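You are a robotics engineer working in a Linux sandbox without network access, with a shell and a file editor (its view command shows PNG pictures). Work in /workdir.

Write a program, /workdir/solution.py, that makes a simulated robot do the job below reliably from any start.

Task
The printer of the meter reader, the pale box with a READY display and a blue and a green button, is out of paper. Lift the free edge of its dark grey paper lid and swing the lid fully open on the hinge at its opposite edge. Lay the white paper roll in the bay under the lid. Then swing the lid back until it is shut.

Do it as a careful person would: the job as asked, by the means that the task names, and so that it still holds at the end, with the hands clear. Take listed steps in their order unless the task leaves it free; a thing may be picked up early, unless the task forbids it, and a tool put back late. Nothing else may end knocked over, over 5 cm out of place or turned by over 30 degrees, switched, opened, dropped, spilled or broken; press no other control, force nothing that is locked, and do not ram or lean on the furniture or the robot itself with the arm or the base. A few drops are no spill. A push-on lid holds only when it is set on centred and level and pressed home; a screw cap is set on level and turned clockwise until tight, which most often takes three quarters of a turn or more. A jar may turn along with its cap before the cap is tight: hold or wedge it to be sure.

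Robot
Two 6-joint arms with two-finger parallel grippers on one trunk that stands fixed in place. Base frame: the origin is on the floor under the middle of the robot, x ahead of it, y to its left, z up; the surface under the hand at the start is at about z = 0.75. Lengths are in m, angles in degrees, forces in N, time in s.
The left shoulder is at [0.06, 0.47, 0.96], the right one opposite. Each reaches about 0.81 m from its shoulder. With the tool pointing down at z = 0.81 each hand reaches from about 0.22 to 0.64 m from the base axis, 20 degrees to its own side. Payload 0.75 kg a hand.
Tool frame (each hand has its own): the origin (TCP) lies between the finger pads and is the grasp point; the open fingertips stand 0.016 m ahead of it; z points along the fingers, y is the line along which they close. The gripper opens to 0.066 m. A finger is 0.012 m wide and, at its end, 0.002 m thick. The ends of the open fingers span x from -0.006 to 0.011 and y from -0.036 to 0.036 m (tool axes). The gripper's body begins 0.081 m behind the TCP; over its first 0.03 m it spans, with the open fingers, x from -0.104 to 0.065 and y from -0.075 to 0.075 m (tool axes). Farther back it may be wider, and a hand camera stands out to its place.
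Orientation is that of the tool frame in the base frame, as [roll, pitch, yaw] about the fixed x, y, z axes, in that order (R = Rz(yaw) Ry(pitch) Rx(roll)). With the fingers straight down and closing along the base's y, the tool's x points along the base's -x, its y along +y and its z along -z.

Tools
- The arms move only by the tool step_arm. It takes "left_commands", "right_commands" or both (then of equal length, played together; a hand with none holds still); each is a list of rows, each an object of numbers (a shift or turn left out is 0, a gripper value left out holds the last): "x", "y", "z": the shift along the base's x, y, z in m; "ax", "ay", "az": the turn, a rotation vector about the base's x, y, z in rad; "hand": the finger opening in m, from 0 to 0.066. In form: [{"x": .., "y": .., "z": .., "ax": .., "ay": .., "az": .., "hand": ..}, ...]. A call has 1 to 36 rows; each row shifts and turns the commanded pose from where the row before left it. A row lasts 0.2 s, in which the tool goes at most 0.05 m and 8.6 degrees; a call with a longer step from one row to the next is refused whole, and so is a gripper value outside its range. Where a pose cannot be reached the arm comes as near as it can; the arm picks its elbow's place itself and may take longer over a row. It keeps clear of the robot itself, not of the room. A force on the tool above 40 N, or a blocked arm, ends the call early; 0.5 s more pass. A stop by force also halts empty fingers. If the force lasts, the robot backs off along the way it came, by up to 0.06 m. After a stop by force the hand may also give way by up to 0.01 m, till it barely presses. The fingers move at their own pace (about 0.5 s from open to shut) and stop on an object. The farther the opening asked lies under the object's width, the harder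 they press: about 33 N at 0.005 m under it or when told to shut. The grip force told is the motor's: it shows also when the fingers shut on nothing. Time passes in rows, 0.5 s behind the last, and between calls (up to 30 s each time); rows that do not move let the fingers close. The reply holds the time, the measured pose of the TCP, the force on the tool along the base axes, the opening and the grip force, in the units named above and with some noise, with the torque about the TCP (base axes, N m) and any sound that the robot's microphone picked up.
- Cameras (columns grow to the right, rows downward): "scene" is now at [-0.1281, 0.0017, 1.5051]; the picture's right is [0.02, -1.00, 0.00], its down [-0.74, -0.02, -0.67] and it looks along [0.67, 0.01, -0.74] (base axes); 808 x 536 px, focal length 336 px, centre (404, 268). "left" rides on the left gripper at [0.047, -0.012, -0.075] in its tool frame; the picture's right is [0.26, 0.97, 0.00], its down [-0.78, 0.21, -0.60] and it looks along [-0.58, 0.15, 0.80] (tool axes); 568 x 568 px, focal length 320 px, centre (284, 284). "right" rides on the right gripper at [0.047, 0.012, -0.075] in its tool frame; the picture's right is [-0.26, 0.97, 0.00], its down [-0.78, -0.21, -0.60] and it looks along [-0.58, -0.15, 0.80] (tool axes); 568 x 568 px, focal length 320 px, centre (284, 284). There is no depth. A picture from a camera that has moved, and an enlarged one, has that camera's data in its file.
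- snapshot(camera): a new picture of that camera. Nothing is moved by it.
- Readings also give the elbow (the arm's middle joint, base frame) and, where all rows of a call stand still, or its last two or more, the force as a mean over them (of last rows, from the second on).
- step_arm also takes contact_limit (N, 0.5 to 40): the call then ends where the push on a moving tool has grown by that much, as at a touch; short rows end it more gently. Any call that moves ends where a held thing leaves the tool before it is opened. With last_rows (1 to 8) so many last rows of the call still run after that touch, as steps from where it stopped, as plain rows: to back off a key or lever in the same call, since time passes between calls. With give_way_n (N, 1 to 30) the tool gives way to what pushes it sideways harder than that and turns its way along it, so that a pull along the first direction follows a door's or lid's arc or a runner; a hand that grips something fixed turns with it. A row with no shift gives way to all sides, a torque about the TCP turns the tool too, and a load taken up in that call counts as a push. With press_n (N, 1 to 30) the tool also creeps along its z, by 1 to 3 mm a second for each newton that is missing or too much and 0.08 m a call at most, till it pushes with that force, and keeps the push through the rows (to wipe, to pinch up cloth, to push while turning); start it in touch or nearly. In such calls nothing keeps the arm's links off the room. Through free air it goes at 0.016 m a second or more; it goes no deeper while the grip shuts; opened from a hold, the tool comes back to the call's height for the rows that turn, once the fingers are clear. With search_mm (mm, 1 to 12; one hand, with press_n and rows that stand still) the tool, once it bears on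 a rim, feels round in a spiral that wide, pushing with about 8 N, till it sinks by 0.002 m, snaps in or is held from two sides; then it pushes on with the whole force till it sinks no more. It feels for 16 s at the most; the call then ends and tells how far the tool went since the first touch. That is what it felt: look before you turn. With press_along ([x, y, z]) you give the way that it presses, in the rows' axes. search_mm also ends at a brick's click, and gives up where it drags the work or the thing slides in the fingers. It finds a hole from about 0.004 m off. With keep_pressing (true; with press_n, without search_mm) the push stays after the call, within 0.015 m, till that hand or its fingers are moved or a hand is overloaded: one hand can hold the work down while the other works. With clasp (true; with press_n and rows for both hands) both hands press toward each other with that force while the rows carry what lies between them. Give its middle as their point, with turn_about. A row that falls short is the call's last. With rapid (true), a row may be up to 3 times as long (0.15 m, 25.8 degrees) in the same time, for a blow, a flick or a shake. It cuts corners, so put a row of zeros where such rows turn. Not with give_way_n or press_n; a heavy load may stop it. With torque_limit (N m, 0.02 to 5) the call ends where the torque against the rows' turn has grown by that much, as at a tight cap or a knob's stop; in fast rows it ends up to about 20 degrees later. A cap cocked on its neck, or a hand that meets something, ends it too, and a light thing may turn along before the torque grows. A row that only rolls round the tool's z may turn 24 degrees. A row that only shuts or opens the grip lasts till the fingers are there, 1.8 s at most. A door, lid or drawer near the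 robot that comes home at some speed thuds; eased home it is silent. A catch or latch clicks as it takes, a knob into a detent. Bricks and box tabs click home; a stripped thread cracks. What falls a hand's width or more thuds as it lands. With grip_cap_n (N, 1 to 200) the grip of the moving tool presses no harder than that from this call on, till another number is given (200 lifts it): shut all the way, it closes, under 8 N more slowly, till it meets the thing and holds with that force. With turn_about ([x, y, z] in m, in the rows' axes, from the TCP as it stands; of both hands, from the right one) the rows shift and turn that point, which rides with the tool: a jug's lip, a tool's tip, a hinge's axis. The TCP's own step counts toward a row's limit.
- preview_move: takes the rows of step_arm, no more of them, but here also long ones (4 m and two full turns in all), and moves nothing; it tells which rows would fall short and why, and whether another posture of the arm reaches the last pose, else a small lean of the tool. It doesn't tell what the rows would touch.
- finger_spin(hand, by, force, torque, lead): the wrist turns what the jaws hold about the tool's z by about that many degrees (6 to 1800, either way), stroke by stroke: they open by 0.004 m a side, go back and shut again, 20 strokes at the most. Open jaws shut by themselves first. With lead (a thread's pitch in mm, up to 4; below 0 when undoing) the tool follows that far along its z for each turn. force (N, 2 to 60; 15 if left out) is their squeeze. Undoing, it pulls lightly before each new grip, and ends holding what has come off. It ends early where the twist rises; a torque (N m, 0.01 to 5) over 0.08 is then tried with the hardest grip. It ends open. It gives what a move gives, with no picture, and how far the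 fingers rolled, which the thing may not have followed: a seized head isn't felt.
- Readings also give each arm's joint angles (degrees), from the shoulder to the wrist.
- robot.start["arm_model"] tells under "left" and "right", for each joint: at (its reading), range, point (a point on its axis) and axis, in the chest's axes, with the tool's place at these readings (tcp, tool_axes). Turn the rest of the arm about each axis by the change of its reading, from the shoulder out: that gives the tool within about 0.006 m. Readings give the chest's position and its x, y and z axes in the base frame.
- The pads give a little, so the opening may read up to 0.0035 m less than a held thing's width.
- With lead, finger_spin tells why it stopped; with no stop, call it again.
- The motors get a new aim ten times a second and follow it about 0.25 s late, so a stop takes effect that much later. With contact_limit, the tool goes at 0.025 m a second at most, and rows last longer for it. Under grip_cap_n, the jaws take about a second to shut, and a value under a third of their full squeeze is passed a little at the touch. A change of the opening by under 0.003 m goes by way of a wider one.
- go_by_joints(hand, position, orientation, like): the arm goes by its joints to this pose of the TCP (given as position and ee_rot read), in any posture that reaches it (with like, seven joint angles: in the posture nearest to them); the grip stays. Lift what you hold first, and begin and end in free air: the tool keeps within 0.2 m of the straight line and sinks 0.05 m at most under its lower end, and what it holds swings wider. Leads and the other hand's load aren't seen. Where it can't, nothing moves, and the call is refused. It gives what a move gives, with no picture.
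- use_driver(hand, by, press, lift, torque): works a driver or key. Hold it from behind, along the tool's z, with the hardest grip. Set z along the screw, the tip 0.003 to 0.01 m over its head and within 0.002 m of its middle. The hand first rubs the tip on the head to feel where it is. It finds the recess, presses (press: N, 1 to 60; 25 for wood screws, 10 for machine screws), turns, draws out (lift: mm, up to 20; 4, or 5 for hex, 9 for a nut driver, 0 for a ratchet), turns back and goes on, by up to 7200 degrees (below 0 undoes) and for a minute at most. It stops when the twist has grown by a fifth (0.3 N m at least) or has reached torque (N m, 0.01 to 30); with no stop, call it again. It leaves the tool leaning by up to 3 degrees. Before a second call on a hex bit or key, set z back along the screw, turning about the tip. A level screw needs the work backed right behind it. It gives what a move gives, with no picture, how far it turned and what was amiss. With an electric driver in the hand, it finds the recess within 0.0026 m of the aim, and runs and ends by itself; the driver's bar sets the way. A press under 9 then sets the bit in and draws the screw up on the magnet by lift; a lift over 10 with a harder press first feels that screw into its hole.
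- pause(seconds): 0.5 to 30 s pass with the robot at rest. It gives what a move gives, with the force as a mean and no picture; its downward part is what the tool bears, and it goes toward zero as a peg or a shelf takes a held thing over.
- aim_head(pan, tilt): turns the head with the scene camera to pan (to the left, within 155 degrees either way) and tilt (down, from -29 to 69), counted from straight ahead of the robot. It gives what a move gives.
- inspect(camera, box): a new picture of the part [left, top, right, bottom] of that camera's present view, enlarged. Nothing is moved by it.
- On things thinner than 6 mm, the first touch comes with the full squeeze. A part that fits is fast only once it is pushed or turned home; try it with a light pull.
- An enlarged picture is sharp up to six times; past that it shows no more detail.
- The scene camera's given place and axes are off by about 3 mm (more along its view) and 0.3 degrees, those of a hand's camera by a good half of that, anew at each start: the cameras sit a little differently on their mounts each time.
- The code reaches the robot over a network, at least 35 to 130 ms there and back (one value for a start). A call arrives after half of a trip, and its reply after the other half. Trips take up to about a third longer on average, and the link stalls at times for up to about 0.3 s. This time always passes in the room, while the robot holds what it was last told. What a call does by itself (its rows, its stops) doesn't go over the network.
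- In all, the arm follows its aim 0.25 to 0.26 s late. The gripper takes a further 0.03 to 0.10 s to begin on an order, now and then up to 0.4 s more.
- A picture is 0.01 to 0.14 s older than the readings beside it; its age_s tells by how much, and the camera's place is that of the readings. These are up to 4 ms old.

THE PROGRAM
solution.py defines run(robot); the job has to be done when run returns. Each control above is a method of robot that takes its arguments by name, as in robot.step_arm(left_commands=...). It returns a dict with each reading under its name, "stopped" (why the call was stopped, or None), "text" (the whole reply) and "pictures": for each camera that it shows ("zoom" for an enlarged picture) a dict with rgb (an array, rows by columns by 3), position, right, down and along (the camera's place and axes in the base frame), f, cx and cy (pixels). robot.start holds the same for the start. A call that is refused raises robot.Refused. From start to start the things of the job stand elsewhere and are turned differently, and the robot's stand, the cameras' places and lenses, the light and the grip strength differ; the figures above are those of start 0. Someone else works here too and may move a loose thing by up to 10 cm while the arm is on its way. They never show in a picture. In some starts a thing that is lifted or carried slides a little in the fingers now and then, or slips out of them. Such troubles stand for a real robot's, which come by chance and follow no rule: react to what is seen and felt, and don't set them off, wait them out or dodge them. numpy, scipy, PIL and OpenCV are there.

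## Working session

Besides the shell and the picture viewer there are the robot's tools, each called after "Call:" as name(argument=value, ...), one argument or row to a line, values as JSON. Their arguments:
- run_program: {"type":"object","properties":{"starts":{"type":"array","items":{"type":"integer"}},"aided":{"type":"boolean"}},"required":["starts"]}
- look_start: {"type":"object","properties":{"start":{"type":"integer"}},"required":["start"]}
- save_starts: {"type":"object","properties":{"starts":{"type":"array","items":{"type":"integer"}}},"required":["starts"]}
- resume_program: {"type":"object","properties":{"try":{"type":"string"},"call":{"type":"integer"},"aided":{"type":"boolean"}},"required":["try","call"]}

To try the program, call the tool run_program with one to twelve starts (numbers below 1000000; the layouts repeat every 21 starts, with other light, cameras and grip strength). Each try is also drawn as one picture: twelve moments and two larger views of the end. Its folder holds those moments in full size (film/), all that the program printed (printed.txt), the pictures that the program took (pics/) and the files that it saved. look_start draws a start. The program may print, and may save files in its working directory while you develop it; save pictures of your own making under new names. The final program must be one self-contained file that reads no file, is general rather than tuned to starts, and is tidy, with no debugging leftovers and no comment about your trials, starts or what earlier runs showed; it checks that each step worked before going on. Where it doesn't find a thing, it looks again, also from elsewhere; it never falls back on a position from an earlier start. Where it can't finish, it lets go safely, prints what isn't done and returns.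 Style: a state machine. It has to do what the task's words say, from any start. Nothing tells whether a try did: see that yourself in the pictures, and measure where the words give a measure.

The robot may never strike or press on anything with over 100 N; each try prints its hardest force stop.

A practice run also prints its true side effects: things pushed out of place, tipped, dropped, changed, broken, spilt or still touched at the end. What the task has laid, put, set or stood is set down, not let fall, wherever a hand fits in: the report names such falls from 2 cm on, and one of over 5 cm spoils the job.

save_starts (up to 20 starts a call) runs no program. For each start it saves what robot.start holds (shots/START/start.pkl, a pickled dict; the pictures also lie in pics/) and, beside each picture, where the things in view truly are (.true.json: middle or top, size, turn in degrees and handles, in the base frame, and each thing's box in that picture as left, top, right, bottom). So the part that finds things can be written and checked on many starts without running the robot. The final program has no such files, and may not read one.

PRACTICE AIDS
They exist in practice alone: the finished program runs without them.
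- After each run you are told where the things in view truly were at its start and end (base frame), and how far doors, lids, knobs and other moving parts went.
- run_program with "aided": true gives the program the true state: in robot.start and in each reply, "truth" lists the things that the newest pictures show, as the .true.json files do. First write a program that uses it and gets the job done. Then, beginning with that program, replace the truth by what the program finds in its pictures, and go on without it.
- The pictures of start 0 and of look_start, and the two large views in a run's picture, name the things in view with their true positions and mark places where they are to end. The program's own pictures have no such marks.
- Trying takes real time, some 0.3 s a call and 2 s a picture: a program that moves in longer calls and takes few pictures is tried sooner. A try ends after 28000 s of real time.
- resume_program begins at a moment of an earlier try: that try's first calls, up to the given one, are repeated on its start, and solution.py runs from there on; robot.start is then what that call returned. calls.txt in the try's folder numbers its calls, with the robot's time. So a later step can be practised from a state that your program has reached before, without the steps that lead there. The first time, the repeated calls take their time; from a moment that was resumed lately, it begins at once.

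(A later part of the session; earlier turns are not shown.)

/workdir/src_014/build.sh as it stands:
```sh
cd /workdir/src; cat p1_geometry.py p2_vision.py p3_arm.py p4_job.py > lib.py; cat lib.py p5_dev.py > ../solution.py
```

```bash
cd /workdir/src; ls -la; cat build.sh; wc -l p*.py; cat p1_geometry.py
```

```text
total 224
drwxr-xr-x 3 agent agent  4096 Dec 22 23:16 .
drwxr-xr-x 9 agent agent  4096 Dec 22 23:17 ..
drwxr-xr-x 2 agent agent  4096 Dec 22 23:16 __pycache__
-rw-r--r-- 1 agent agent   180 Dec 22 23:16 build.sh
-rw-r--r-- 1 agent agent  1583 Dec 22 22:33 dv.py
-rw-r--r-- 1 agent agent 55374 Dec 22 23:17 lib.py
-rw-r--r-- 1 agent agent 15867 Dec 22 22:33 old_p4.py
-rw-r--r-- 1 agent agent  9255 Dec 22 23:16 p1_geometry.py
-rw-r--r-- 1 agent agent 14047 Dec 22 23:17 p2_vision.py
-rw-r--r-- 1 agent agent  9642 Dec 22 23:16 p3_arm.py
-rw-r--r-- 1 agent agent 22430 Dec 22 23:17 p4_job.py
-rw-r--r-- 1 agent agent  3493 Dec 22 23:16 p5_dev.py
-rw-r--r-- 1 agent agent  1296 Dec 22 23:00 s1.py
-rw-r--r-- 1 agent agent  1661 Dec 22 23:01 s2.py
-rw-r--r-- 1 agent agent  1106 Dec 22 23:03 s3.py
-rw-r--r-- 1 agent agent   988 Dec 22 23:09 s4.py
-rw-r--r-- 1 agent agent  1442 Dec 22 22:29 t1.py
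-rw-r--r-- 1 agent agent  1840 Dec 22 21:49 t2.py
-rw-r--r-- 1 agent agent   333 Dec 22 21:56 t3.py
-rw-r--r-- 1 agent agent  1235 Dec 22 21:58 t4.py
-rw-r--r-- 1 agent agent   354 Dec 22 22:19 t5.py
-rw-r--r-- 1 agent agent   459 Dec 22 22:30 t6.py
-rw-r--r-- 1 agent agent   944 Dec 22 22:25 t7.py
-rw-r--r-- 1 agent agent   896 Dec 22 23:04 t8.py
-rw-r--r-- 1 agent agent  1522 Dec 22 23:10 t9.py
-rw-r--r-- 1 agent agent   630 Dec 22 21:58 x1.py
-rw-r--r-- 1 agent agent  1286 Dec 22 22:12 x2.py
-rw-r--r-- 1 agent agent  1417 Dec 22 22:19 x3.py
cd /workdir/src; cat p1_geometry.py p2_vision.py p3_arm.py p4_job.py > lib.py
if [ "$1" = final ]; then cp lib.py ../solution.py; else cat lib.py p5_dev.py $1 > ../solution.py; fi
  247 p1_geometry.py
  290 p2_vision.py
  197 p3_arm.py
  512 p4_job.py
   56 p5_dev.py
 1302 total
"""Load the paper roll into the printer of the meter reader.

A state machine finds the reader, calibrates the arm on it, opens the lid, lays
the roll in the bay parallel to the hinge and shuts the lid. Every step is
checked in a picture before the next one begins. Lengths are in m, angles in
degrees, rotation vectors in rad.
"""
from collections import Counter, namedtuple
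from contextlib import suppress
from itertools import product

import cv2
import numpy as np
from scipy.ndimage import gaussian_filter1d, map_coordinates
from scipy.optimize import least_squares
from scipy.spatial.transform import Rotation

X, Y, Z = np.eye(3)


# ------------------------------------------------------------------ geometry

def turn(vector):
    return Rotation.from_rotvec(vector).as_matrix()


def turn_vector(matrix):
    return Rotation.from_matrix(matrix).as_rotvec()


def rot_x(angle):
    c, s = np.cos(np.radians(angle)), np.sin(np.radians(angle))
    return np.array([[1, 0, 0], [0, c, -s], [0, s, c]])


def rot_y(angle):
    c, s = np.cos(np.radians(angle)), np.sin(np.radians(angle))
    return np.array([[c, 0, s], [0, 1, 0], [-s, 0, c]])


def rot_z(angle):
    c, s = np.cos(np.radians(angle)), np.sin(np.radians(angle))
    return np.array([[c, -s, 0], [s, c, 0], [0, 0, 1]])


def unit(v):
    return v / (np.linalg.norm(v, axis=-1, keepdims=True) + 1e-12)


def bearing(v):
    return np.degrees(np.arctan2(v[1], v[0]))


def corners(low, high):
    return np.array(np.meshgrid(*zip(low, high))).reshape(3, -1).T


def grid(middle, reach, step):
    """Points on a level grid within reach of the middle along x and y."""
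    x, y = np.meshgrid(*[np.arange(-reach, reach + step / 2, step)] * 2)
    return middle + np.c_[x.ravel(), y.ravel(), np.zeros(x.size)]


def pointing(heading, tilt, roll=0):
    """Axes of a tool that leans by tilt from straight down toward heading."""
    return rot_z(heading) @ rot_y(180 - tilt) @ rot_z(roll)


class Pose:
    """A frame: its origin p and its axes, the columns of R."""

    def __init__(self, p=(0, 0, 0), R=np.eye(3)):
        self.p, self.R = np.array(p, float), R

    def __call__(self, points):
        return np.asarray(points) @ self.R.T + self.p

    def __matmul__(self, other):
        return Pose(self(other.p), self.R @ other.R)

    def inverse(self):
        return Pose(-self.p @ self.R, self.R.T)

    def shifted(self, by):
        return Pose(self.p + by, self.R)

    def nudged(self, x, pivot):
        """Shifted by x[:3] and turned by x[3:] about the pivot."""
        R = turn(x[3:])
        return Pose(pivot + R @ (self.p - pivot) + x[:3], R @ self.R)

    def steps_to(self, other, length, angle):
        """Evenly spaced poses on the straight way to another one."""
        shift, spin = other.p - self.p, turn_vector(other.R @ self.R.T)
        n = int(np.ceil(max(np.linalg.norm(shift) / length,
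                            np.linalg.norm(spin) / angle, 1e-6)))
        return [Pose(self.p + shift * k / n, turn(spin * k / n) @ self.R)
                for k in range(1, n + 1)]


def is_near(a, b, length, angle):
    return (np.linalg.norm(a.p - b.p) < length
            and np.degrees(np.linalg.norm(turn_vector(a.R @ b.R.T))) < angle)


# -------------------------------------------------------------------- shapes
# The reader's frame lies in the middle of the bay's floor: x points to the
# hinge, y along it toward the buttons, z up. The roll's x is its axis.

TABLE_Z = 0.75
BODY = (-0.122, -0.050, -0.030), (0.052, 0.280, 0.0)
KEYS = (-0.106, 0.063, 0.0), (-0.082, 0.137, 0.013)
HOUSING = (-0.0449, -0.0463, 0.0), (0.047, 0.0463, 0.052)
BAY = (-0.040, -0.040, 0.0), (0.040, 0.040, 0.052)
PAD = -0.0704, 0.0440, 0.0823, 0.2716
PAD_LINE = -0.0633, 0.0369, 0.0902, 0.2635
DISPLAY = -0.1111, -0.0811, 0.1580, 0.2678
BUTTONS = np.array([[-0.094, 0.075, 0.0104], [-0.094, 0.125, 0.0104]])  # green, blue
BUTTON_RADIUS = 0.0108
HINGE = np.array([0.047, 0.0, 0.055])
PLATE = (-0.094, -0.047, -0.003), (0.0, 0.047, 0.003)  # in the lid's frame
TAB = (-0.1063, -0.0194, -0.0026), (-0.094, 0.0194, 0.0011)
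LID_OPEN = 105
ROLL_LENGTH, ROLL_RADIUS, CORE_RADIUS = 0.057, 0.021, 0.006
DECK = (0.0, -0.7, 0.8), (0.176, 0.7, 0.835)  # the robot's own, in the base frame

WIDE = 0.066
TIP = np.array([0.003, 0.0, 0.016])
KNUCKLE = np.array([-0.0127, 0.0, -0.008])  # from here back, the fingers don't fit into the bay
FINGER = np.array([  # sections: z, least x, greatest x, thickness
    [0.0163, -0.0017, 0.008, 0.0015], [-0.038, -0.013, 0.021, 0.0215],
    [-0.055, -0.016, 0.032, 0.022], [-0.081, -0.016, 0.032, 0.022]])
HAND = [((-0.030, -0.075, -0.111), (0.035, 0.075, -0.081)),  # rail
        ((-0.104, -0.025, -0.111), (0.065, 0.025, -0.081)),  # bracket
        ((0.035, -0.028, -0.095), (0.065, 0.028, -0.060)),   # camera
        ((-0.030, -0.030, -0.230), (0.030, 0.030, -0.111))]  # wrist


def lid_frame(angle):
    return Pose(HINGE, rot_y(angle))


def finger_points(gap, side, count=12):
    """Points along the four long edges of a finger, in the tool's frame."""
    z = np.linspace(FINGER[0, 0], FINGER[-1, 0], count)
    low, high, thick = (np.interp(-z, -FINGER[:, 0], FINGER[:, k]) for k in (1, 2, 3))
    return np.vstack([np.c_[x, side * (gap / 2 + t), z]
                      for x in (low, high) for t in (0 * thick, thick)])


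def hand_points(gap):
    return np.vstack([finger_points(gap, 1), finger_points(gap, -1)]
                     + [corners(*box) for box in HAND])


def roll_points():
    a = np.linspace(0, 2 * np.pi, 24, endpoint=False)
    return np.vstack([np.c_[0 * a + x, ROLL_RADIUS * np.cos(a), ROLL_RADIUS * np.sin(a)]
                      for x in (-ROLL_LENGTH / 2, 0, ROLL_LENGTH / 2)])


def is_upright(roll):
    return abs(roll.R[2, 0]) > 0.7


def at_rest(roll, like=None):
    """The roll's pose made level or upright, its axis the same way round as another's."""
    if is_upright(roll):
        return Pose(roll.p, rot_y(-90))
    reverse = like is not None and roll.R[:, 0] @ like.R[:, 0] < 0
    return Pose(roll.p, rot_z(bearing(roll.R[:, 0]) + 180 * reverse))


def in_bay(roll):
    """Whether a roll with this pose in the reader's frame lies on the bay's floor."""
    off = np.abs(roll.p - ROLL_RADIUS * Z)
    return bool((off < [0.024, 0.024, 0.008]).all()) and not is_upright(roll)


def box_distance(points, box):
    """How far the nearest point is from the box; below zero inside it."""
    out = np.maximum(np.array(box[0]) - points, points - np.array(box[1]))
    return (np.linalg.norm(np.maximum(out, 0), axis=1) + np.minimum(out.max(1), 0)).min()


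# An edge model has a row for each sample: place, direction, brighter side.

def line_edge(a, b, count, bright):
    a, b = np.array(a, float), np.array(b, float)
    places = a + (b - a) * np.linspace(0.08, 0.92, count)[:, None]
    return np.c_[places, np.tile(np.r_[unit(b - a), bright], (count, 1))]


def patch_edges(x0, x1, y0, y1, counts, sign=1):
    z = 0.0005
    return [line_edge((x0, y0, z), (x0, y1, z), counts[0], -sign * X),
            line_edge((x1, y0, z), (x1, y1, z), counts[0], sign * X),
            line_edge((x0, y0, z), (x1, y0, z), counts[1], -sign * Y),
            line_edge((x0, y1, z), (x1, y1, z), counts[1], sign * Y)]


def reader_edges(eye):
    edges = patch_edges(*PAD, (30, 22)) + patch_edges(*DISPLAY, (14, 5))
    for sign in (1, -1):
        outline = PAD_LINE + sign * 0.00114 * np.array([1, -1, 1, -1])
        edges += patch_edges(*outline, (14, 10), sign)
    (front, right, _), (back, left, _) = HOUSING
    if eye[0] < -0.06:
        edges.append(line_edge((front, right, 0), (front, left, 0), 24, -X))
    if eye[1] > 0.06:
        edges.append(line_edge((front, left, 0), (back, left, 0), 24, Y))
    for centre in BUTTONS:
        for angle in bearing(centre - eye) + np.linspace(-80, 80, 13):
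            out = rot_z(angle) @ X
            edges.append(np.r_[centre + BUTTON_RADIUS * out, np.cross(Z, out), out])
    return np.vstack(edges)


def roll_edges(eye):
    facing = np.arctan2(eye[2], eye[1])
    half = np.arccos(ROLL_RADIUS / max(np.hypot(eye[1], eye[2]), 1.1 * ROLL_RADIUS))
    end = ROLL_LENGTH / 2 * X
    edges = []
    for side in (-1, 1):
        out = turn((facing + side * half) * X) @ Y
        edges.append(line_edge(ROLL_RADIUS * out - end, ROLL_RADIUS * out + end, 20, -out))
        for angle in facing + np.linspace(-0.85, 0.85, 18) * half:
            out = turn(angle * X) @ Y
            edges.append(np.r_[side * end + ROLL_RADIUS * out, np.cross(X, out), -side * X])
        if unit(eye - side * end)[0] * side > 0.25:
            for angle in np.linspace(0, 2 * np.pi, 12, endpoint=False):
                out = turn(angle * X) @ Y
                edges.append(np.r_[side * end + CORE_RADIUS * out, np.cross(X, out), out])
    return np.vstack(edges)


def open_finger_edges():
    edges = []
    for side in (-1, 1):
        y = side * WIDE / 2
        edges += [line_edge((0.008, y, 0.0163), (-0.0017, y, 0.0163), 8, Z),
                  line_edge((-0.0017, y, 0.0163), (-0.010, y, -0.025), 16, -X),
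                  line_edge((0.0081, side * 0.0345, 0.0163), (0.0175, side * 0.049, -0.025),
                            16, X)]
    return np.vstack(edges)
```

```bash
cd /workdir/src; cat p2_vision.py
```

```text
# -------------------------------------------------------------------- vision

Fit = namedtuple("Fit", "x pose covariance count share")
PIVOT = 0.09 * Z  # where the fingers are, in a hand camera's frame


def camera_pose(picture):
    return Pose(picture["position"], np.c_[picture["right"], picture["down"], picture["along"]])


class View:
    """A picture, the pose of its camera and the pixels that are not to be used."""

    def __init__(self, picture, pose=None):
        self.rgb = np.asarray(picture["rgb"])
        self.pose = pose or camera_pose(picture)
        self.f, self.centre = picture["f"], np.array([picture["cx"], picture["cy"]])
        self.size = np.array(self.rgb.shape[1::-1])
        self.colour = cv2.GaussianBlur(self.rgb.astype("f4"), (0, 0), 0.7)
        self.light = np.log(self.colour.mean(2) + 8)
        self.hidden = np.zeros(self.light.shape, "u1")

    def pixels(self, local):
        """Pixels of points given in the camera's frame."""
        return self.centre + self.f * local[..., :2] / np.maximum(local[..., 2:], 0.005)

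    def project(self, points):
        return self.pixels(self.pose.inverse()(points))

    def hit(self, pixel, z):
        ray = self.pose.R @ np.r_[(pixel - self.centre) / self.f, 1]
        return self.pose.p + ray * (z - self.pose.p[2]) / ray[2]

    def hide(self, points, margin=6):
        outline = cv2.convexHull(self.project(points).astype("i4"))
        cv2.fillPoly(self.hidden, [outline], 1)
        cv2.polylines(self.hidden, [outline], True, 1, 2 * margin)

    def shows(self, pixels):
        column, row = np.moveaxis(np.clip(pixels, 0, self.size - 1).astype(int), -1, 0)
        inside = ((pixels > 3) & (pixels < self.size - 3)).all(-1)
        return inside & (self.hidden[row, column] == 0)


def sample(image, pixels):
    return map_coordinates(image, np.moveaxis(pixels[..., ::-1] - 0.5, -1, 0),
                           order=1, mode="nearest")


def fit_edges(view, edges, place, sigma, reach, signed=True):
    """Fit an edge model to the picture; None if too little of it is in view.

    place(x) is the model's pose in the camera's frame. Its parameters x lie
    about zero by sigma, and the edges within reach pixels of where they are.
    Unless signed, any change of colour counts, whichever side is the brighter.
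    """
    sigma = np.array(sigma)
    prior = 0.25 * np.eye(len(sigma))
    u = np.zeros(len(sigma))

    def pixels(at, toward=0):
        return view.pixels(place(at * sigma)(edges[:, :3] + 1e-4 * toward))

    for stage, span in enumerate((int(reach), 4, 3)):
        here = pixels(u)
        along = unit(pixels(u, edges[:, 3:6]) - here)
        across = along[:, ::-1] * [1, -1]
        across *= np.sign(((pixels(u, edges[:, 6:]) - here) * across).sum(1))[:, None]
        seen = view.shows(here)
        if seen.sum() < 20:
            return None
        slope = np.stack([((pixels(u + 0.01 * e) - here) * across).sum(1)[seen] * 100
                          for e in np.eye(len(u))], 1)
        offsets = np.arange(-span - 1, span + 1.01, 0.5)
        probes = here[seen, None] + offsets[:, None] * across[seen, None]
        probes = np.array([probes + k * along[seen, None] for k in (-1.5, 0, 1.5)])
        profile = np.array([sample(view.colour[..., k], probes).mean(0)
                            for k in range(1 if signed else 3)])
        rise, offsets = profile[..., 2:] - profile[..., :-2], offsets[1:-1]
        rise = rise[0] if signed else np.sqrt((rise ** 2).mean(0))
        if stage == 0:
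            u = coarse_search(rise, slope, span)
            continue
        found, strong = nearest_rise(rise, offsets, span)
        step = 0 * u
        for scale in (1.5, 1, 0.7, 0.5, 0.5):
            weighted = slope.T * strong / (1 + ((slope @ step - found) / scale) ** 2)
            information = weighted @ slope + prior
            step = np.linalg.solve(information, weighted @ found - prior @ u)
        u = u + step
    good = strong & (np.abs(slope @ step - found) < 1)
    covariance = 0.25 * np.linalg.inv(information) * np.outer(sigma, sigma)
    return Fit(u * sigma, place(u * sigma), covariance, good.sum(), good.mean())


def coarse_search(rise, slope, span):
    """The parameters that put the most samples on a rise, by a population search."""
    random = np.random.default_rng(0)
    response = np.tanh(np.maximum(rise, 0) / 8)
    rows = np.arange(len(rise))
    trials = random.normal(size=(1500, slope.shape[1]))
    for blur in np.geomspace(max(span / 2, 2), 1.2, 10):
        smooth = gaussian_filter1d(response, blur, axis=1, mode="constant")
        columns = np.clip(np.rint(2 * (trials @ slope.T + span)), 0, rise.shape[1] - 1)
        score = smooth[rows, columns.astype(int)].sum(1) - 0.3 * (trials ** 2).sum(1)
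        best = trials[np.argsort(-score)[:60]]
        a, b, c = best[random.integers(60, size=(3, 900))]
        trials = np.vstack([best, a + 0.6 * (b - c)])
    return trials[0]


def nearest_rise(rise, offsets, span):
    """For each profile, where its steepest rise near the middle is, and if it is clear."""
    rows = np.arange(len(rise))
    k = (rise * np.exp(-2 * (offsets / span) ** 2))[:, 1:-1].argmax(1) + 1
    for _ in range(2):
        uphill = np.argmax([rise[rows, k + d] for d in (-1, 0, 1)], 0) - 1
        k = np.clip(k + uphill, 1, len(offsets) - 2)
    a, b, c = (rise[rows, k + d] for d in (-1, 0, 1))
    fraction = np.clip(0.5 * (a - c) / np.minimum(a - 2 * b + c, -1e-6), -1, 1)
    return offsets[k] + 0.5 * fraction, b > 3


def button_pairs(view, z):
    """Pixels of a green and a blue spot that match the buttons, and the pose they imply."""
    red, green, blue = np.moveaxis(np.log(cv2.GaussianBlur(view.rgb.astype("f4"), (0, 0), 0.8)
                                          + 12), 2, 0)
    spots = []
    for mask in (green - np.maximum(red, blue) > 0.2,
                 (blue - red > 0.5) & (blue - green > 0.13) & (blue > 4)):
        _, _, stats, middles = cv2.connectedComponentsWithStats(mask.astype("u1"))
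        spots.append([])
        for area, pixel in zip(stats[1:, cv2.CC_STAT_AREA], middles[1:] + 0.5):
            point = view.hit(pixel, z + BUTTONS[0, 2])
            depth = view.pose.inverse()(point)[2]
            if depth > 0 and 0.3 < area / np.pi * (depth / view.f / BUTTON_RADIUS) ** 2 < 3:
                spots[-1].append((pixel, point))
    spacing = np.linalg.norm(BUTTONS[1] - BUTTONS[0])
    for green_pixel, a in spots[0]:
        for blue_pixel, b in spots[1]:
            if 0.7 < np.linalg.norm(b - a) / spacing < 1.4:
                R = rot_z(bearing(b - a) - 90)
                yield (np.array([green_pixel, blue_pixel]),
                       Pose((a + b) / 2 - R @ BUTTONS.mean(0), R))


def fit_standing_reader(view, guess):
    """The reader's pose in an enlarged scene picture, or None."""
    to_camera = view.pose.inverse()
    for shift, spin, reach in ((0.003, 0.05, 36), (0.001, 0.01, 8)):
        fit = fit_edges(
            view, reader_edges(guess.inverse()(view.pose.p)),
            lambda x: to_camera @ guess.nudged(x, guess(BUTTONS[1])),
            [shift, shift, 0.003, 0.005, 0.005, spin], reach)
        if fit is None:
            return None
        guess = view.pose @ fit.pose
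    return guess if fit.share > 0.4 else None


def fit_near_reader(view, expected):
    """The best fit of the reader in a hand camera's picture, or None."""
    to_camera = view.pose.inverse()
    guesses = [to_camera @ expected]
    for pixels, pose in button_pairs(view, expected.p[2]):
        def misfit(x):
            place = to_camera.nudged(x[:6], PIVOT) @ expected.nudged(
                np.r_[x[6:8], 0, 0, 0, x[8]], expected(BUTTONS[0]))
            return np.r_[(view.pixels(place(BUTTONS - 0.003 * Z)) - pixels).ravel() / 1.5,
                         x[:3] / 0.005, x[3:6] / 0.05, x[6:8] / 0.01, x[8] / 0.03]

        x = least_squares(misfit, np.zeros(9), x_scale=0.01).x
        guesses += [to_camera @ pose, to_camera.nudged(x[:6], PIVOT) @ expected.nudged(
            np.r_[x[6:8], 0, 0, 0, x[8]], expected(BUTTONS[0]))]
    fits = []
    for guess in guesses:
        for shift, spin, reach in ((0.005, 0.02, 24), (0.003, 0.015, 5)):
            fit = fit_edges(view, reader_edges(guess.inverse().p),
                            lambda x: guess.nudged(x, PIVOT), [shift] * 3 + [spin] * 3, reach)
            if fit is None:
                break
            guess = fit.pose
        if fit and fit.share > 0.6 and fit.count > 60:
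            fits.append(fit)
    return max(fits, key=lambda fit: fit.count * fit.share ** 2, default=None)


def lid_angle(view, reader):
    """The angle at which the outline of the lid's dark tab shows; None if it doesn't."""
    angles = np.arange(-4, LID_OPEN + 5, 0.2)
    scores = []
    for angle in angles:
        pixels = view.project((reader @ lid_frame(angle))(corners(*TAB)))
        a = cv2.convexHull(pixels.astype("f4"))[:, 0]
        side = np.roll(a, -1, 0) - a
        out = unit(side[:, ::-1] * [1, -1])
        out *= np.sign(((a - a.mean(0)) * out).sum(1))[:, None]
        on = a + side * np.linspace(0.1, 0.9, 12)[:, None, None]
        step = sample(view.light, on + 2 * out) - sample(view.light, on - 2 * out)
        scores.append(np.average((np.tanh(step / 0.2) * view.shows(on)).mean(0),
                                 weights=np.linalg.norm(side, axis=1) + 1e-9))
    scores = gaussian_filter1d(scores, 2)
    return angles[scores.argmax()] if scores.max() > 0.55 else None


def edge_maps(view, reach):
    """For each of 12 directions, how clear an edge that runs so lies within reach pixels."""
    sharp = view.colour - cv2.GaussianBlur(view.colour, (0, 0), 3)
    gx, gy = (cv2.Sobel(sharp, -1, dx, 1 - dx, scale=1 / 8) for dx in (1, 0))
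    square, diagonal = (cv2.GaussianBlur(a.mean(2), (0, 0), 1.5)
                        for a in (gy * gy - gx * gx, -2 * gx * gy))
    disc = cv2.getStructuringElement(cv2.MORPH_ELLIPSE, (2 * reach + 1,) * 2)
    strength = np.tanh(np.hypot(square, diagonal) / 1.5) * (view.hidden == 0)
    phase = np.arctan2(diagonal, square)
    return np.array([cv2.dilate(strength * np.clip(2 * np.cos(phase - a) - 1, 0, 1), disc)
                     for a in np.arange(12, dtype="f4") * np.pi / 6]), strength


def roll_candidates(view, centres, count):
    """Poses of a roll resting at these places that look most like it, with their scores.

    It has an outline all round, and its barrel is pale and plain.
    """
    local = view.pose.inverse()(centres)
    pixels = view.pixels(local)
    inside = (local[:, 2] > 0.06) & ((pixels > 0) & (pixels < view.size)).all(1)
    centres = centres[inside]
    if not len(centres):
        return []
    maps, strength = edge_maps(view, int(0.003 * view.f / np.median(local[inside, 2])))
    spread, half = np.linspace(-0.85, 0.85, 7), ROLL_LENGTH / 2
    arc = ROLL_RADIUS * np.c_[np.sin(1.5 * spread), np.cos(1.5 * spread)]
    lines = [np.c_[half * spread, side * ROLL_RADIUS + 0 * spread, 0 * spread] for side in (-1, 1)]
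    lines += [np.c_[side * half + 0 * spread, arc] for side in (-1, 1)]
    lines += [np.c_[0.8 * half * spread, np.tile(0.9 * point, (7, 1))] for point in arc[[2, 3, 4]]]
    rests = [Pose(R=rot_z(yaw)) for yaw in range(0, 180, 12)]
    rests.append(Pose((half - ROLL_RADIUS) * Z, rot_y(-90)))
    scores = []
    for rest in rests:
        axis, middles = rest.R[:, 0], centres + rest.p
        across = unit(np.cross(view.pose.p - middles, axis))
        axes = np.stack([0 * across + axis, across, np.cross(axis, across)], 1)
        pixels = view.project(middles[:, None, None] + np.array(lines) @ axes[:, None])
        shown = view.shows(pixels)
        column, row = np.moveaxis(np.clip(pixels, 0, view.size - 1).astype(int), -1, 0)
        run = np.gradient(pixels[:, :4], axis=2)
        direction = np.rint(np.arctan2(run[..., 1], run[..., 0]) * 12 / np.pi).astype(int) % 12
        outline = np.where(shown[:, :4], maps[direction, row[:, :4], column[:, :4]], 0.45).mean(2)
        pale = np.clip((view.colour[row[:, 4:], column[:, 4:]].min(-1) - 70) / 70, 0, 1)
        plain = pale * (1 - 0.6 * strength[row[:, 4:], column[:, 4:]])
        barrel = np.where(shown[:, 4:], plain, 0.6).mean((1, 2))
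        scores.append((0.7 * outline.mean(1) + 0.3 * outline.min(1)) * barrel)
    scores, found = np.array(scores), []
    for _ in range(count):
        i, k = np.unravel_index(scores.argmax(), scores.shape)
        found.append((scores[i, k], rests[i].shifted(centres[k])))
        scores[:, np.linalg.norm(centres - centres[k], axis=1) < 0.02] = 0
    return found


def fit_roll(view, guesses, sigma):
    """The best fit of the roll near these guesses, which are off by sigma in its own axes."""
    to_camera, fits = view.pose.inverse(), []
    for guess, scale in product(guesses, (1, 0.3)):
        for scale in (scale, 0.5):
            reach = 4 + 2.5 * scale * max(sigma[:2]) * view.f / to_camera(guess.p)[2]
            fit = fit_edges(view, roll_edges(guess.inverse()(view.pose.p)),
                            lambda x: to_camera @ guess @ Pose(x[:3], turn(np.r_[0, x[3:]])),
                            scale * np.array(sigma), reach, signed=False)
            if fit is None:
                break
            guess = view.pose @ fit.pose
        if fit and fit.count >= 25 and fit.share > 0.65:
            fits.append(fit._replace(pose=guess))
            if fit.share > 0.92:
                break
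    return max(fits, key=lambda fit: fit.count * fit.share ** 2).pose if fits else None


def search_roll(view, centres):
    """The pose of the roll if it rests at one of these places or a little higher, else None."""
    for score, guess in roll_candidates(view, centres, 2):
        ray = view.pose.p - guess.p
        guesses = [guess.shifted(rise * ray / ray[2]) for rise in (0, -0.004, 0.005, 0.016)]
        found = score > 0.5 and fit_roll(view, guesses, [0.003, 0.003, 0.004, 0.01, 0.1])
        if found:
            return found
    return None
```

```bash
cd /workdir/src; cat p3_arm.py; cat p5_dev.py
```

```text
# ----------------------------------------------------------------------- arm

SHOULDERS = {"left": np.array([0.06, 0.47, 0.96]), "right": np.array([0.06, -0.47, 0.96])}
UPPER_ARM, FOREARM, WRIST, ELBOW_SKEW = 0.30594, 0.3, 0.2, 11.31
# The range that plans use: short of the stops, of a straight elbow and of a straight wrist.
LOWEST = np.array([-170, -100, 36, -170, 8, -172])
HIGHEST = np.array([170, 68, 170, 170, 122, 172])
PLAY = np.array([0.2, 0.54, 0.3, 0.22, 0.25, 0.25])  # how far friction holds each joint back
# How far each joint gives under the level upper arm, forearm and hand.
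SAG = np.array([[0, 0.94, 0, 0, 0, 0], [0, 0.71, 0.41, 0, 0, 0], [0, 0.29, 0.11, 0.38, 0.34, 0]])
STILL = 0.08  # a joint that turns less than this counts as resting
# Paces: the length of a row.
INCH, CREEP, SLOW, STEADY, EASY, GENTLE, BRISK = 0.001, 0.004, 0.006, 0.01, 0.015, 0.02, 0.035


class Interrupted(Exception):
    """A move could not be planned or was stopped on its way."""


def forward(joints):
    """The tool's pose from the shoulder."""
    base, shoulder, elbow, twist, wrist, spin = joints
    upper = rot_z(base) @ rot_y(shoulder + ELBOW_SKEW)
    fore = rot_z(base) @ rot_y(shoulder + elbow)
    R = fore @ rot_z(twist) @ rot_y(wrist) @ rot_z(spin)
    return Pose(UPPER_ARM * upper[:, 2] + FOREARM * fore[:, 2] + WRIST * R[:, 2], R)


def backward(pose):
    """The joint angles for a tool's pose from the shoulder; out of reach, a straight arm."""
    w = pose.p - WRIST * pose.R[:, 2]
    d = np.clip(np.linalg.norm(w), 0.02, UPPER_ARM + FOREARM - 1e-9)
    bend = np.arccos((d * d - UPPER_ARM ** 2 - FOREARM ** 2) / (2 * UPPER_ARM * FOREARM))
    lift = np.arccos((d * d + UPPER_ARM ** 2 - FOREARM ** 2) / (2 * d * UPPER_ARM))
    shoulder = np.degrees(np.arctan2(np.hypot(w[0], w[1]), w[2]) - lift) - ELBOW_SKEW
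    elbow = np.degrees(bend) + ELBOW_SKEW
    M = (rot_z(bearing(w)) @ rot_y(shoulder + elbow)).T @ pose.R
    return np.array([bearing(w), shoulder, elbow, bearing(M[:, 2]),
                     np.degrees(np.arccos(np.clip(M[2, 2], -1, 1))), bearing(M[2] * [-1, 1, 1])])


def lead(joints, heading):
    """How far the joints' aims must lie from them when they turn that way (-1, 0 or 1)."""
    _, shoulder, elbow, twist, wrist, _ = joints
    fore = rot_y(shoulder + elbow)
    hand = fore @ rot_z(twist) @ rot_y(wrist)
    links = np.array([rot_y(shoulder + ELBOW_SKEW)[:, 2], fore[:, 2], hand[:, 2]])
    axes = np.array([Z, Y, Y, fore[:, 2], hand[:, 1], hand[:, 2]])
    sag = (SAG * (np.cross(Z, links) @ axes.T)).sum(0)
    return heading * (PLAY + 0.5 * np.abs(sag)) - sag


class Arm:
    """One arm: where it truly is, and moves that make up for its soft joints.

    errors holds what the readings don't tell: six joint offsets, the lean of the
    robot's stand (two angles) and the turn of the hand camera on its mount.
    """

    def __init__(self, robot, side):
        self.robot, self.side = robot, side
        self.shoulder = Pose(SHOULDERS[side])
        self.errors = np.zeros(11)
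        self.mount_shifts = []
        self.trim = np.zeros((3, 6))  # added to each joint's lead, by its heading
        self.read(robot.start)
        self.aim, self.goal = self.reading, self.joints
        self.anchored = False  # whether aim is exactly the commanded pose
        self.mount = self.reading.inverse() @ camera_pose(robot.start["pictures"][side])

    def read(self, reply):
        R = Rotation.from_euler("xyz", reply[self.side + "_ee_rot"], degrees=True).as_matrix()
        self.reading = Pose(reply[self.side + "_position"], R)
        self.joints = backward(self.shoulder.inverse() @ self.reading)
        self.posture = reply[self.side + "_joint angles"]
        self.gap = reply[self.side + "_finger_gap"]

    def stand(self, errors):
        return self.shoulder @ Pose(R=turn(np.radians(np.r_[errors[6:8], 0])))

    def tool(self, joints=None, errors=None):
        """The tool's true pose at these readings."""
        joints = self.joints if joints is None else joints
        errors = self.errors if errors is None else errors
        return self.stand(errors) @ forward(joints + errors[:6])

    def camera(self, joints, errors=None):
        errors = self.errors if errors is None else errors
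        shift = np.median(self.mount_shifts or [np.zeros(3)], 0)
        mount = Pose(R=turn(np.radians(errors[8:]))) @ self.mount.shifted(shift)
        return self.tool(joints, errors) @ mount

    def solve(self, pose):
        """The readings at which the tool truly has this pose."""
        return backward(self.stand(self.errors).inverse() @ pose) - self.errors[:6]

    def room(self, poses):
        """How far all joints stay inside their range, in degrees, along these poses."""
        path = np.array([self.solve(pose) for pose in poses])
        if np.abs(np.diff(path, axis=0)).max(initial=0) > 150:
            return -180
        return np.minimum(path - LOWEST, HIGHEST - path).min()

    def look(self):
        """A view from the hand camera with the fingers hidden, and the joints' readings."""
        picture = self.robot.snapshot(camera=self.side)["pictures"][self.side]
        joints = backward(self.shoulder.inverse() @ camera_pose(picture) @ self.mount.inverse())
        view = View(picture)
        if self.gap > WIDE - 0.001 and len(self.mount_shifts) < 5:
            self.find_fingers(view)
        view.pose = self.camera(joints)
        for side in (-1, 1):
            points = finger_points(self.gap, side)
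            view.hide(self.tool(joints)(points[points[:, 2] > -0.04]), 8)
            view.hide(self.tool(joints)(points[(points[:, 2] < -0.03) & (points[:, 2] > -0.06)]), 8)
        return view, joints

    def find_fingers(self, view):
        """Measure where the camera sits on its mount from the open fingers' outline."""
        fit = fit_edges(view, open_finger_edges(), lambda x: self.mount.shifted(x).inverse(),
                        [0.002] * 3, 18)
        if fit and fit.share > 0.55:
            self.mount_shifts.append(fit.x)

    def check(self, reply):
        self.read(reply)
        if reply["stopped"] or "out of reach" in reply["text"]:
            self.aim, self.anchored = self.reading, False
            raise Interrupted(reply["stopped"] or "the arm would have met the robot")

    def send(self, rows):
        for k in range(0, len(rows), 36):
            self.check(self.robot.step_arm(**{self.side + "_commands": rows[k:k + 36]}))

    def anchor(self, joints):
        """Go there by an absolute command, so that the pose that rows build on is known."""
        aim = self.shoulder @ forward(joints + lead(joints, 0))
        angles = Rotation.from_matrix(aim.R).as_euler("xyz", degrees=True)
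        reply = self.robot.go_by_joints(hand=self.side, position=aim.p.tolist(),
                                        orientation=angles.tolist(), like=list(self.posture))
        self.aim, self.goal, self.anchored = aim, joints, True
        self.check(reply)

    def grip(self, gap):
        self.send([{"hand": gap}])

    def follow(self, path, pace, gap=None):
        """Go through these joint readings, leading each moving joint by its friction."""
        points = [self.joints]
        for target in path:
            a = points[-1]
            length = np.linalg.norm(forward(target).p - forward(a).p)
            n = int(np.ceil(max(length / pace, np.abs(target - a).max() / (250 * pace), 1e-6)))
            points += [a + (target - a) * k / n for k in range(1, n + 1)]
        self.goal = points[-1]
        self.trim *= max(0, 1 - np.abs(self.goal - self.joints).max() / 30)
        aims, heading, passed = [], np.zeros(6, int), points[0]
        for k, point in enumerate(points[1:]):
            coming = points[min(k + 3, len(points) - 1)] - passed
            resting = (np.abs(coming) <= STILL) & (k + 4 < len(points))
            moving = np.abs(point - passed) > STILL
            heading = np.where(moving, np.sign(point - passed), heading * ~resting).astype(int)
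            passed = np.where(moving, point, passed)
            ahead = lead(point, heading) + self.trim[heading, range(6)]
            aims += [point + ahead] if aims else [points[0] + ahead, point + ahead]
        rows = []
        for joints in aims:
            for pose in self.aim.steps_to(self.shoulder @ forward(joints), 0.048, 0.145):
                change = np.r_[pose.p - self.aim.p, turn_vector(pose.R @ self.aim.R.T)]
                rows.append(dict(zip(("x", "y", "z", "ax", "ay", "az"), change.tolist())))
                self.aim = pose
        if gap is not None:
            rows[0]["hand"] = gap
        self.send(rows)
        short = np.clip(self.goal - self.joints, -0.5, 0.5)
        self.trim[heading, range(6)] += 0.4 * short * np.abs(heading)

    def move(self, poses, pace=EASY, gap=None):
        """Take the tool along straight lines through these poses."""
        way = [self.tool()]
        for pose in poses:
            way += way[-1].steps_to(pose, pace, 4 * max(pace, SLOW))
        if self.room(way[1:]) < min(-4, self.room(way[:1]) - 2):
            raise Interrupted("the way is out of the arm's range")
        self.follow([self.solve(pose) for pose in way[1:]], pace, gap)

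    def press(self, poses, pace):
        """Move to a place at or just beyond a stop, where the push may end the move."""
        with suppress(Interrupted):
            self.move(poses, pace)
        self.trim[:] = 0

    def miss(self):
        """How far the tool is from where the last move was to take it."""
        return np.linalg.norm(forward(self.joints).p - forward(self.goal).p)




import pickle as _pk, traceback as _tb
np.set_printoptions(precision=2, suppress=True, linewidth=170)
_LOG=open('log.txt','w'); _KEEP=[]; _J=[]; _T={}; _CTX=['']
def note(*a): print(*[round(float(v),3) if isinstance(v,(float,np.floating)) else v for v in a],file=_LOG,flush=True)
def keep(name,view,fit):
    j=_J[0]; P=lambda p:p and (p.p,p.R)
    if _KEEP and _KEEP[-1]['n']==j.robot.n and name!='lid': _KEEP.pop()
    _KEEP.append(dict(name=name,n=j.robot.n,rgb=view.rgb,f=view.f,cx=view.centre[0],cy=view.centre[1],pose=P(view.pose),hidden=view.hidden,fit=fit and ((P(fit),) if isinstance(fit,Pose) else (P(fit.pose),fit.count,fit.share)),reader=P(j.reader),seen=None,roll=P(j.roll),held=P(j.held),tool=P(j.arm.tool()),truth=dict(_T)))
class _R:
    def __init__(s,r): s.r=r; s.start=r.start; s.Refused=r.Refused; s.n=0; s.grab(r.start)
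    def grab(s,o):
        for t in o.get('truth') or []:
            if isinstance(t,dict):
                n=t['name']; p=_T.get(n)
                if n in('paper lid','printer paper roll','meter reader') and (not p or np.linalg.norm(np.subtract(p['centre'],t['centre']))>.0015): note('   TRUE',n,t['centre'],t.get('yaw',t.get('now')),t.get('tilt',''))
                _T[n]=t
    def __getattr__(s,n):
        def f(**k):
            if n=='step_arm': k=_tamper(s,k)
            s.n+=1; o=getattr(s.r,n)(**k); s.grab(o); s.last=o
            if n=='go_by_joints': note('   #%d'%s.n,n,o['time_s'])
            if n=='step_arm':
                side='left' if 'left_commands' in k else 'right'
                extra=[l[:260] for l in o['text'].split('\n') if any(w in l for w in('sound','hear','short'))]
                note('   #%d'%s.n,side[0],len(k[side+'_commands']),'t',o['time_s'],'F',o[side+'_wrist_force'],'gap',o[side+'_finger_gap'],o['stopped'] or '',extra or '')
            return o
        return f
def _tamper(s,k): return k
def _wrap(owner,name,after):
    g=globals(); f=getattr(owner,name) if owner else g[name]
    def w(*a,**k):
        r=f(*a,**k); after(r,*a,**k); return r
    setattr(owner,name,w) if owner else g.__setitem__(name,w)
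_loc=lambda:_J[0].reader.inverse()@_J[0].arm.tool()
_wrap(Job,'__init__',lambda r,s,robot:_J.append(s))
_wrap(Arm,'follow',lambda r,s,*a,**k:note('      miss',(forward(s.joints).p-forward(s.goal).p)*1e3,'a',s.joints.round().astype(int).tolist(),'tip',_J[0].reader and _loc()(TIP)*1e3))
_wrap(None,'fit_near_reader',lambda r,v,e:(keep('reader',v,r),note('   readerfit',r and (int(r.count),round(float(r.share),2)))))
_wrap(Job,'sight_reader',lambda r,s,sh:note('sight',r,s.reader.p*1e3,bearing(s.reader.R[:,0])))
_wrap(None,'lid_angle',lambda r,v,e:(keep('lid',v,None),note('tab',r)))
_wrap(None,'roll_candidates',lambda r,*a:note('   cand',[(round(float(c),2),p.p.round(3).tolist(),is_upright(p)) for c,p in r]))
_wrap(None,'fit_roll',lambda r,v,*a:keep('roll',v,r))
_wrap(None,'search_roll',lambda r,v,*a:(keep('search',v,r),note('found',r and (r.p*1e3,r.R[:,0]))))
_wrap(Job,'sight_between_fingers',lambda r,s,g:note('between',r and (r.p*1e3,r.R[:,0]),s.arm.gap))
_wrap(Job,'carry',lambda r,s,*a:note('carried',(_loc()@s.held).p*1e3))
_wrap(None,'in_bay',lambda r,p:note('in bay',r,p.p*1e3,p.R[:,0]))
_step=Job.step
def _s(s,state): note('STATE',state); return _step(s,state)
Job.step=_s
_run=run
def run(robot):
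    try: _run(_R(robot))
    except Exception: print(_tb.format_exc()[-900:])
    print({k:v for k,v in _J[0].visits.items() if v>1})
    _pk.dump(_KEEP,open('keep.pkl','wb'))
```

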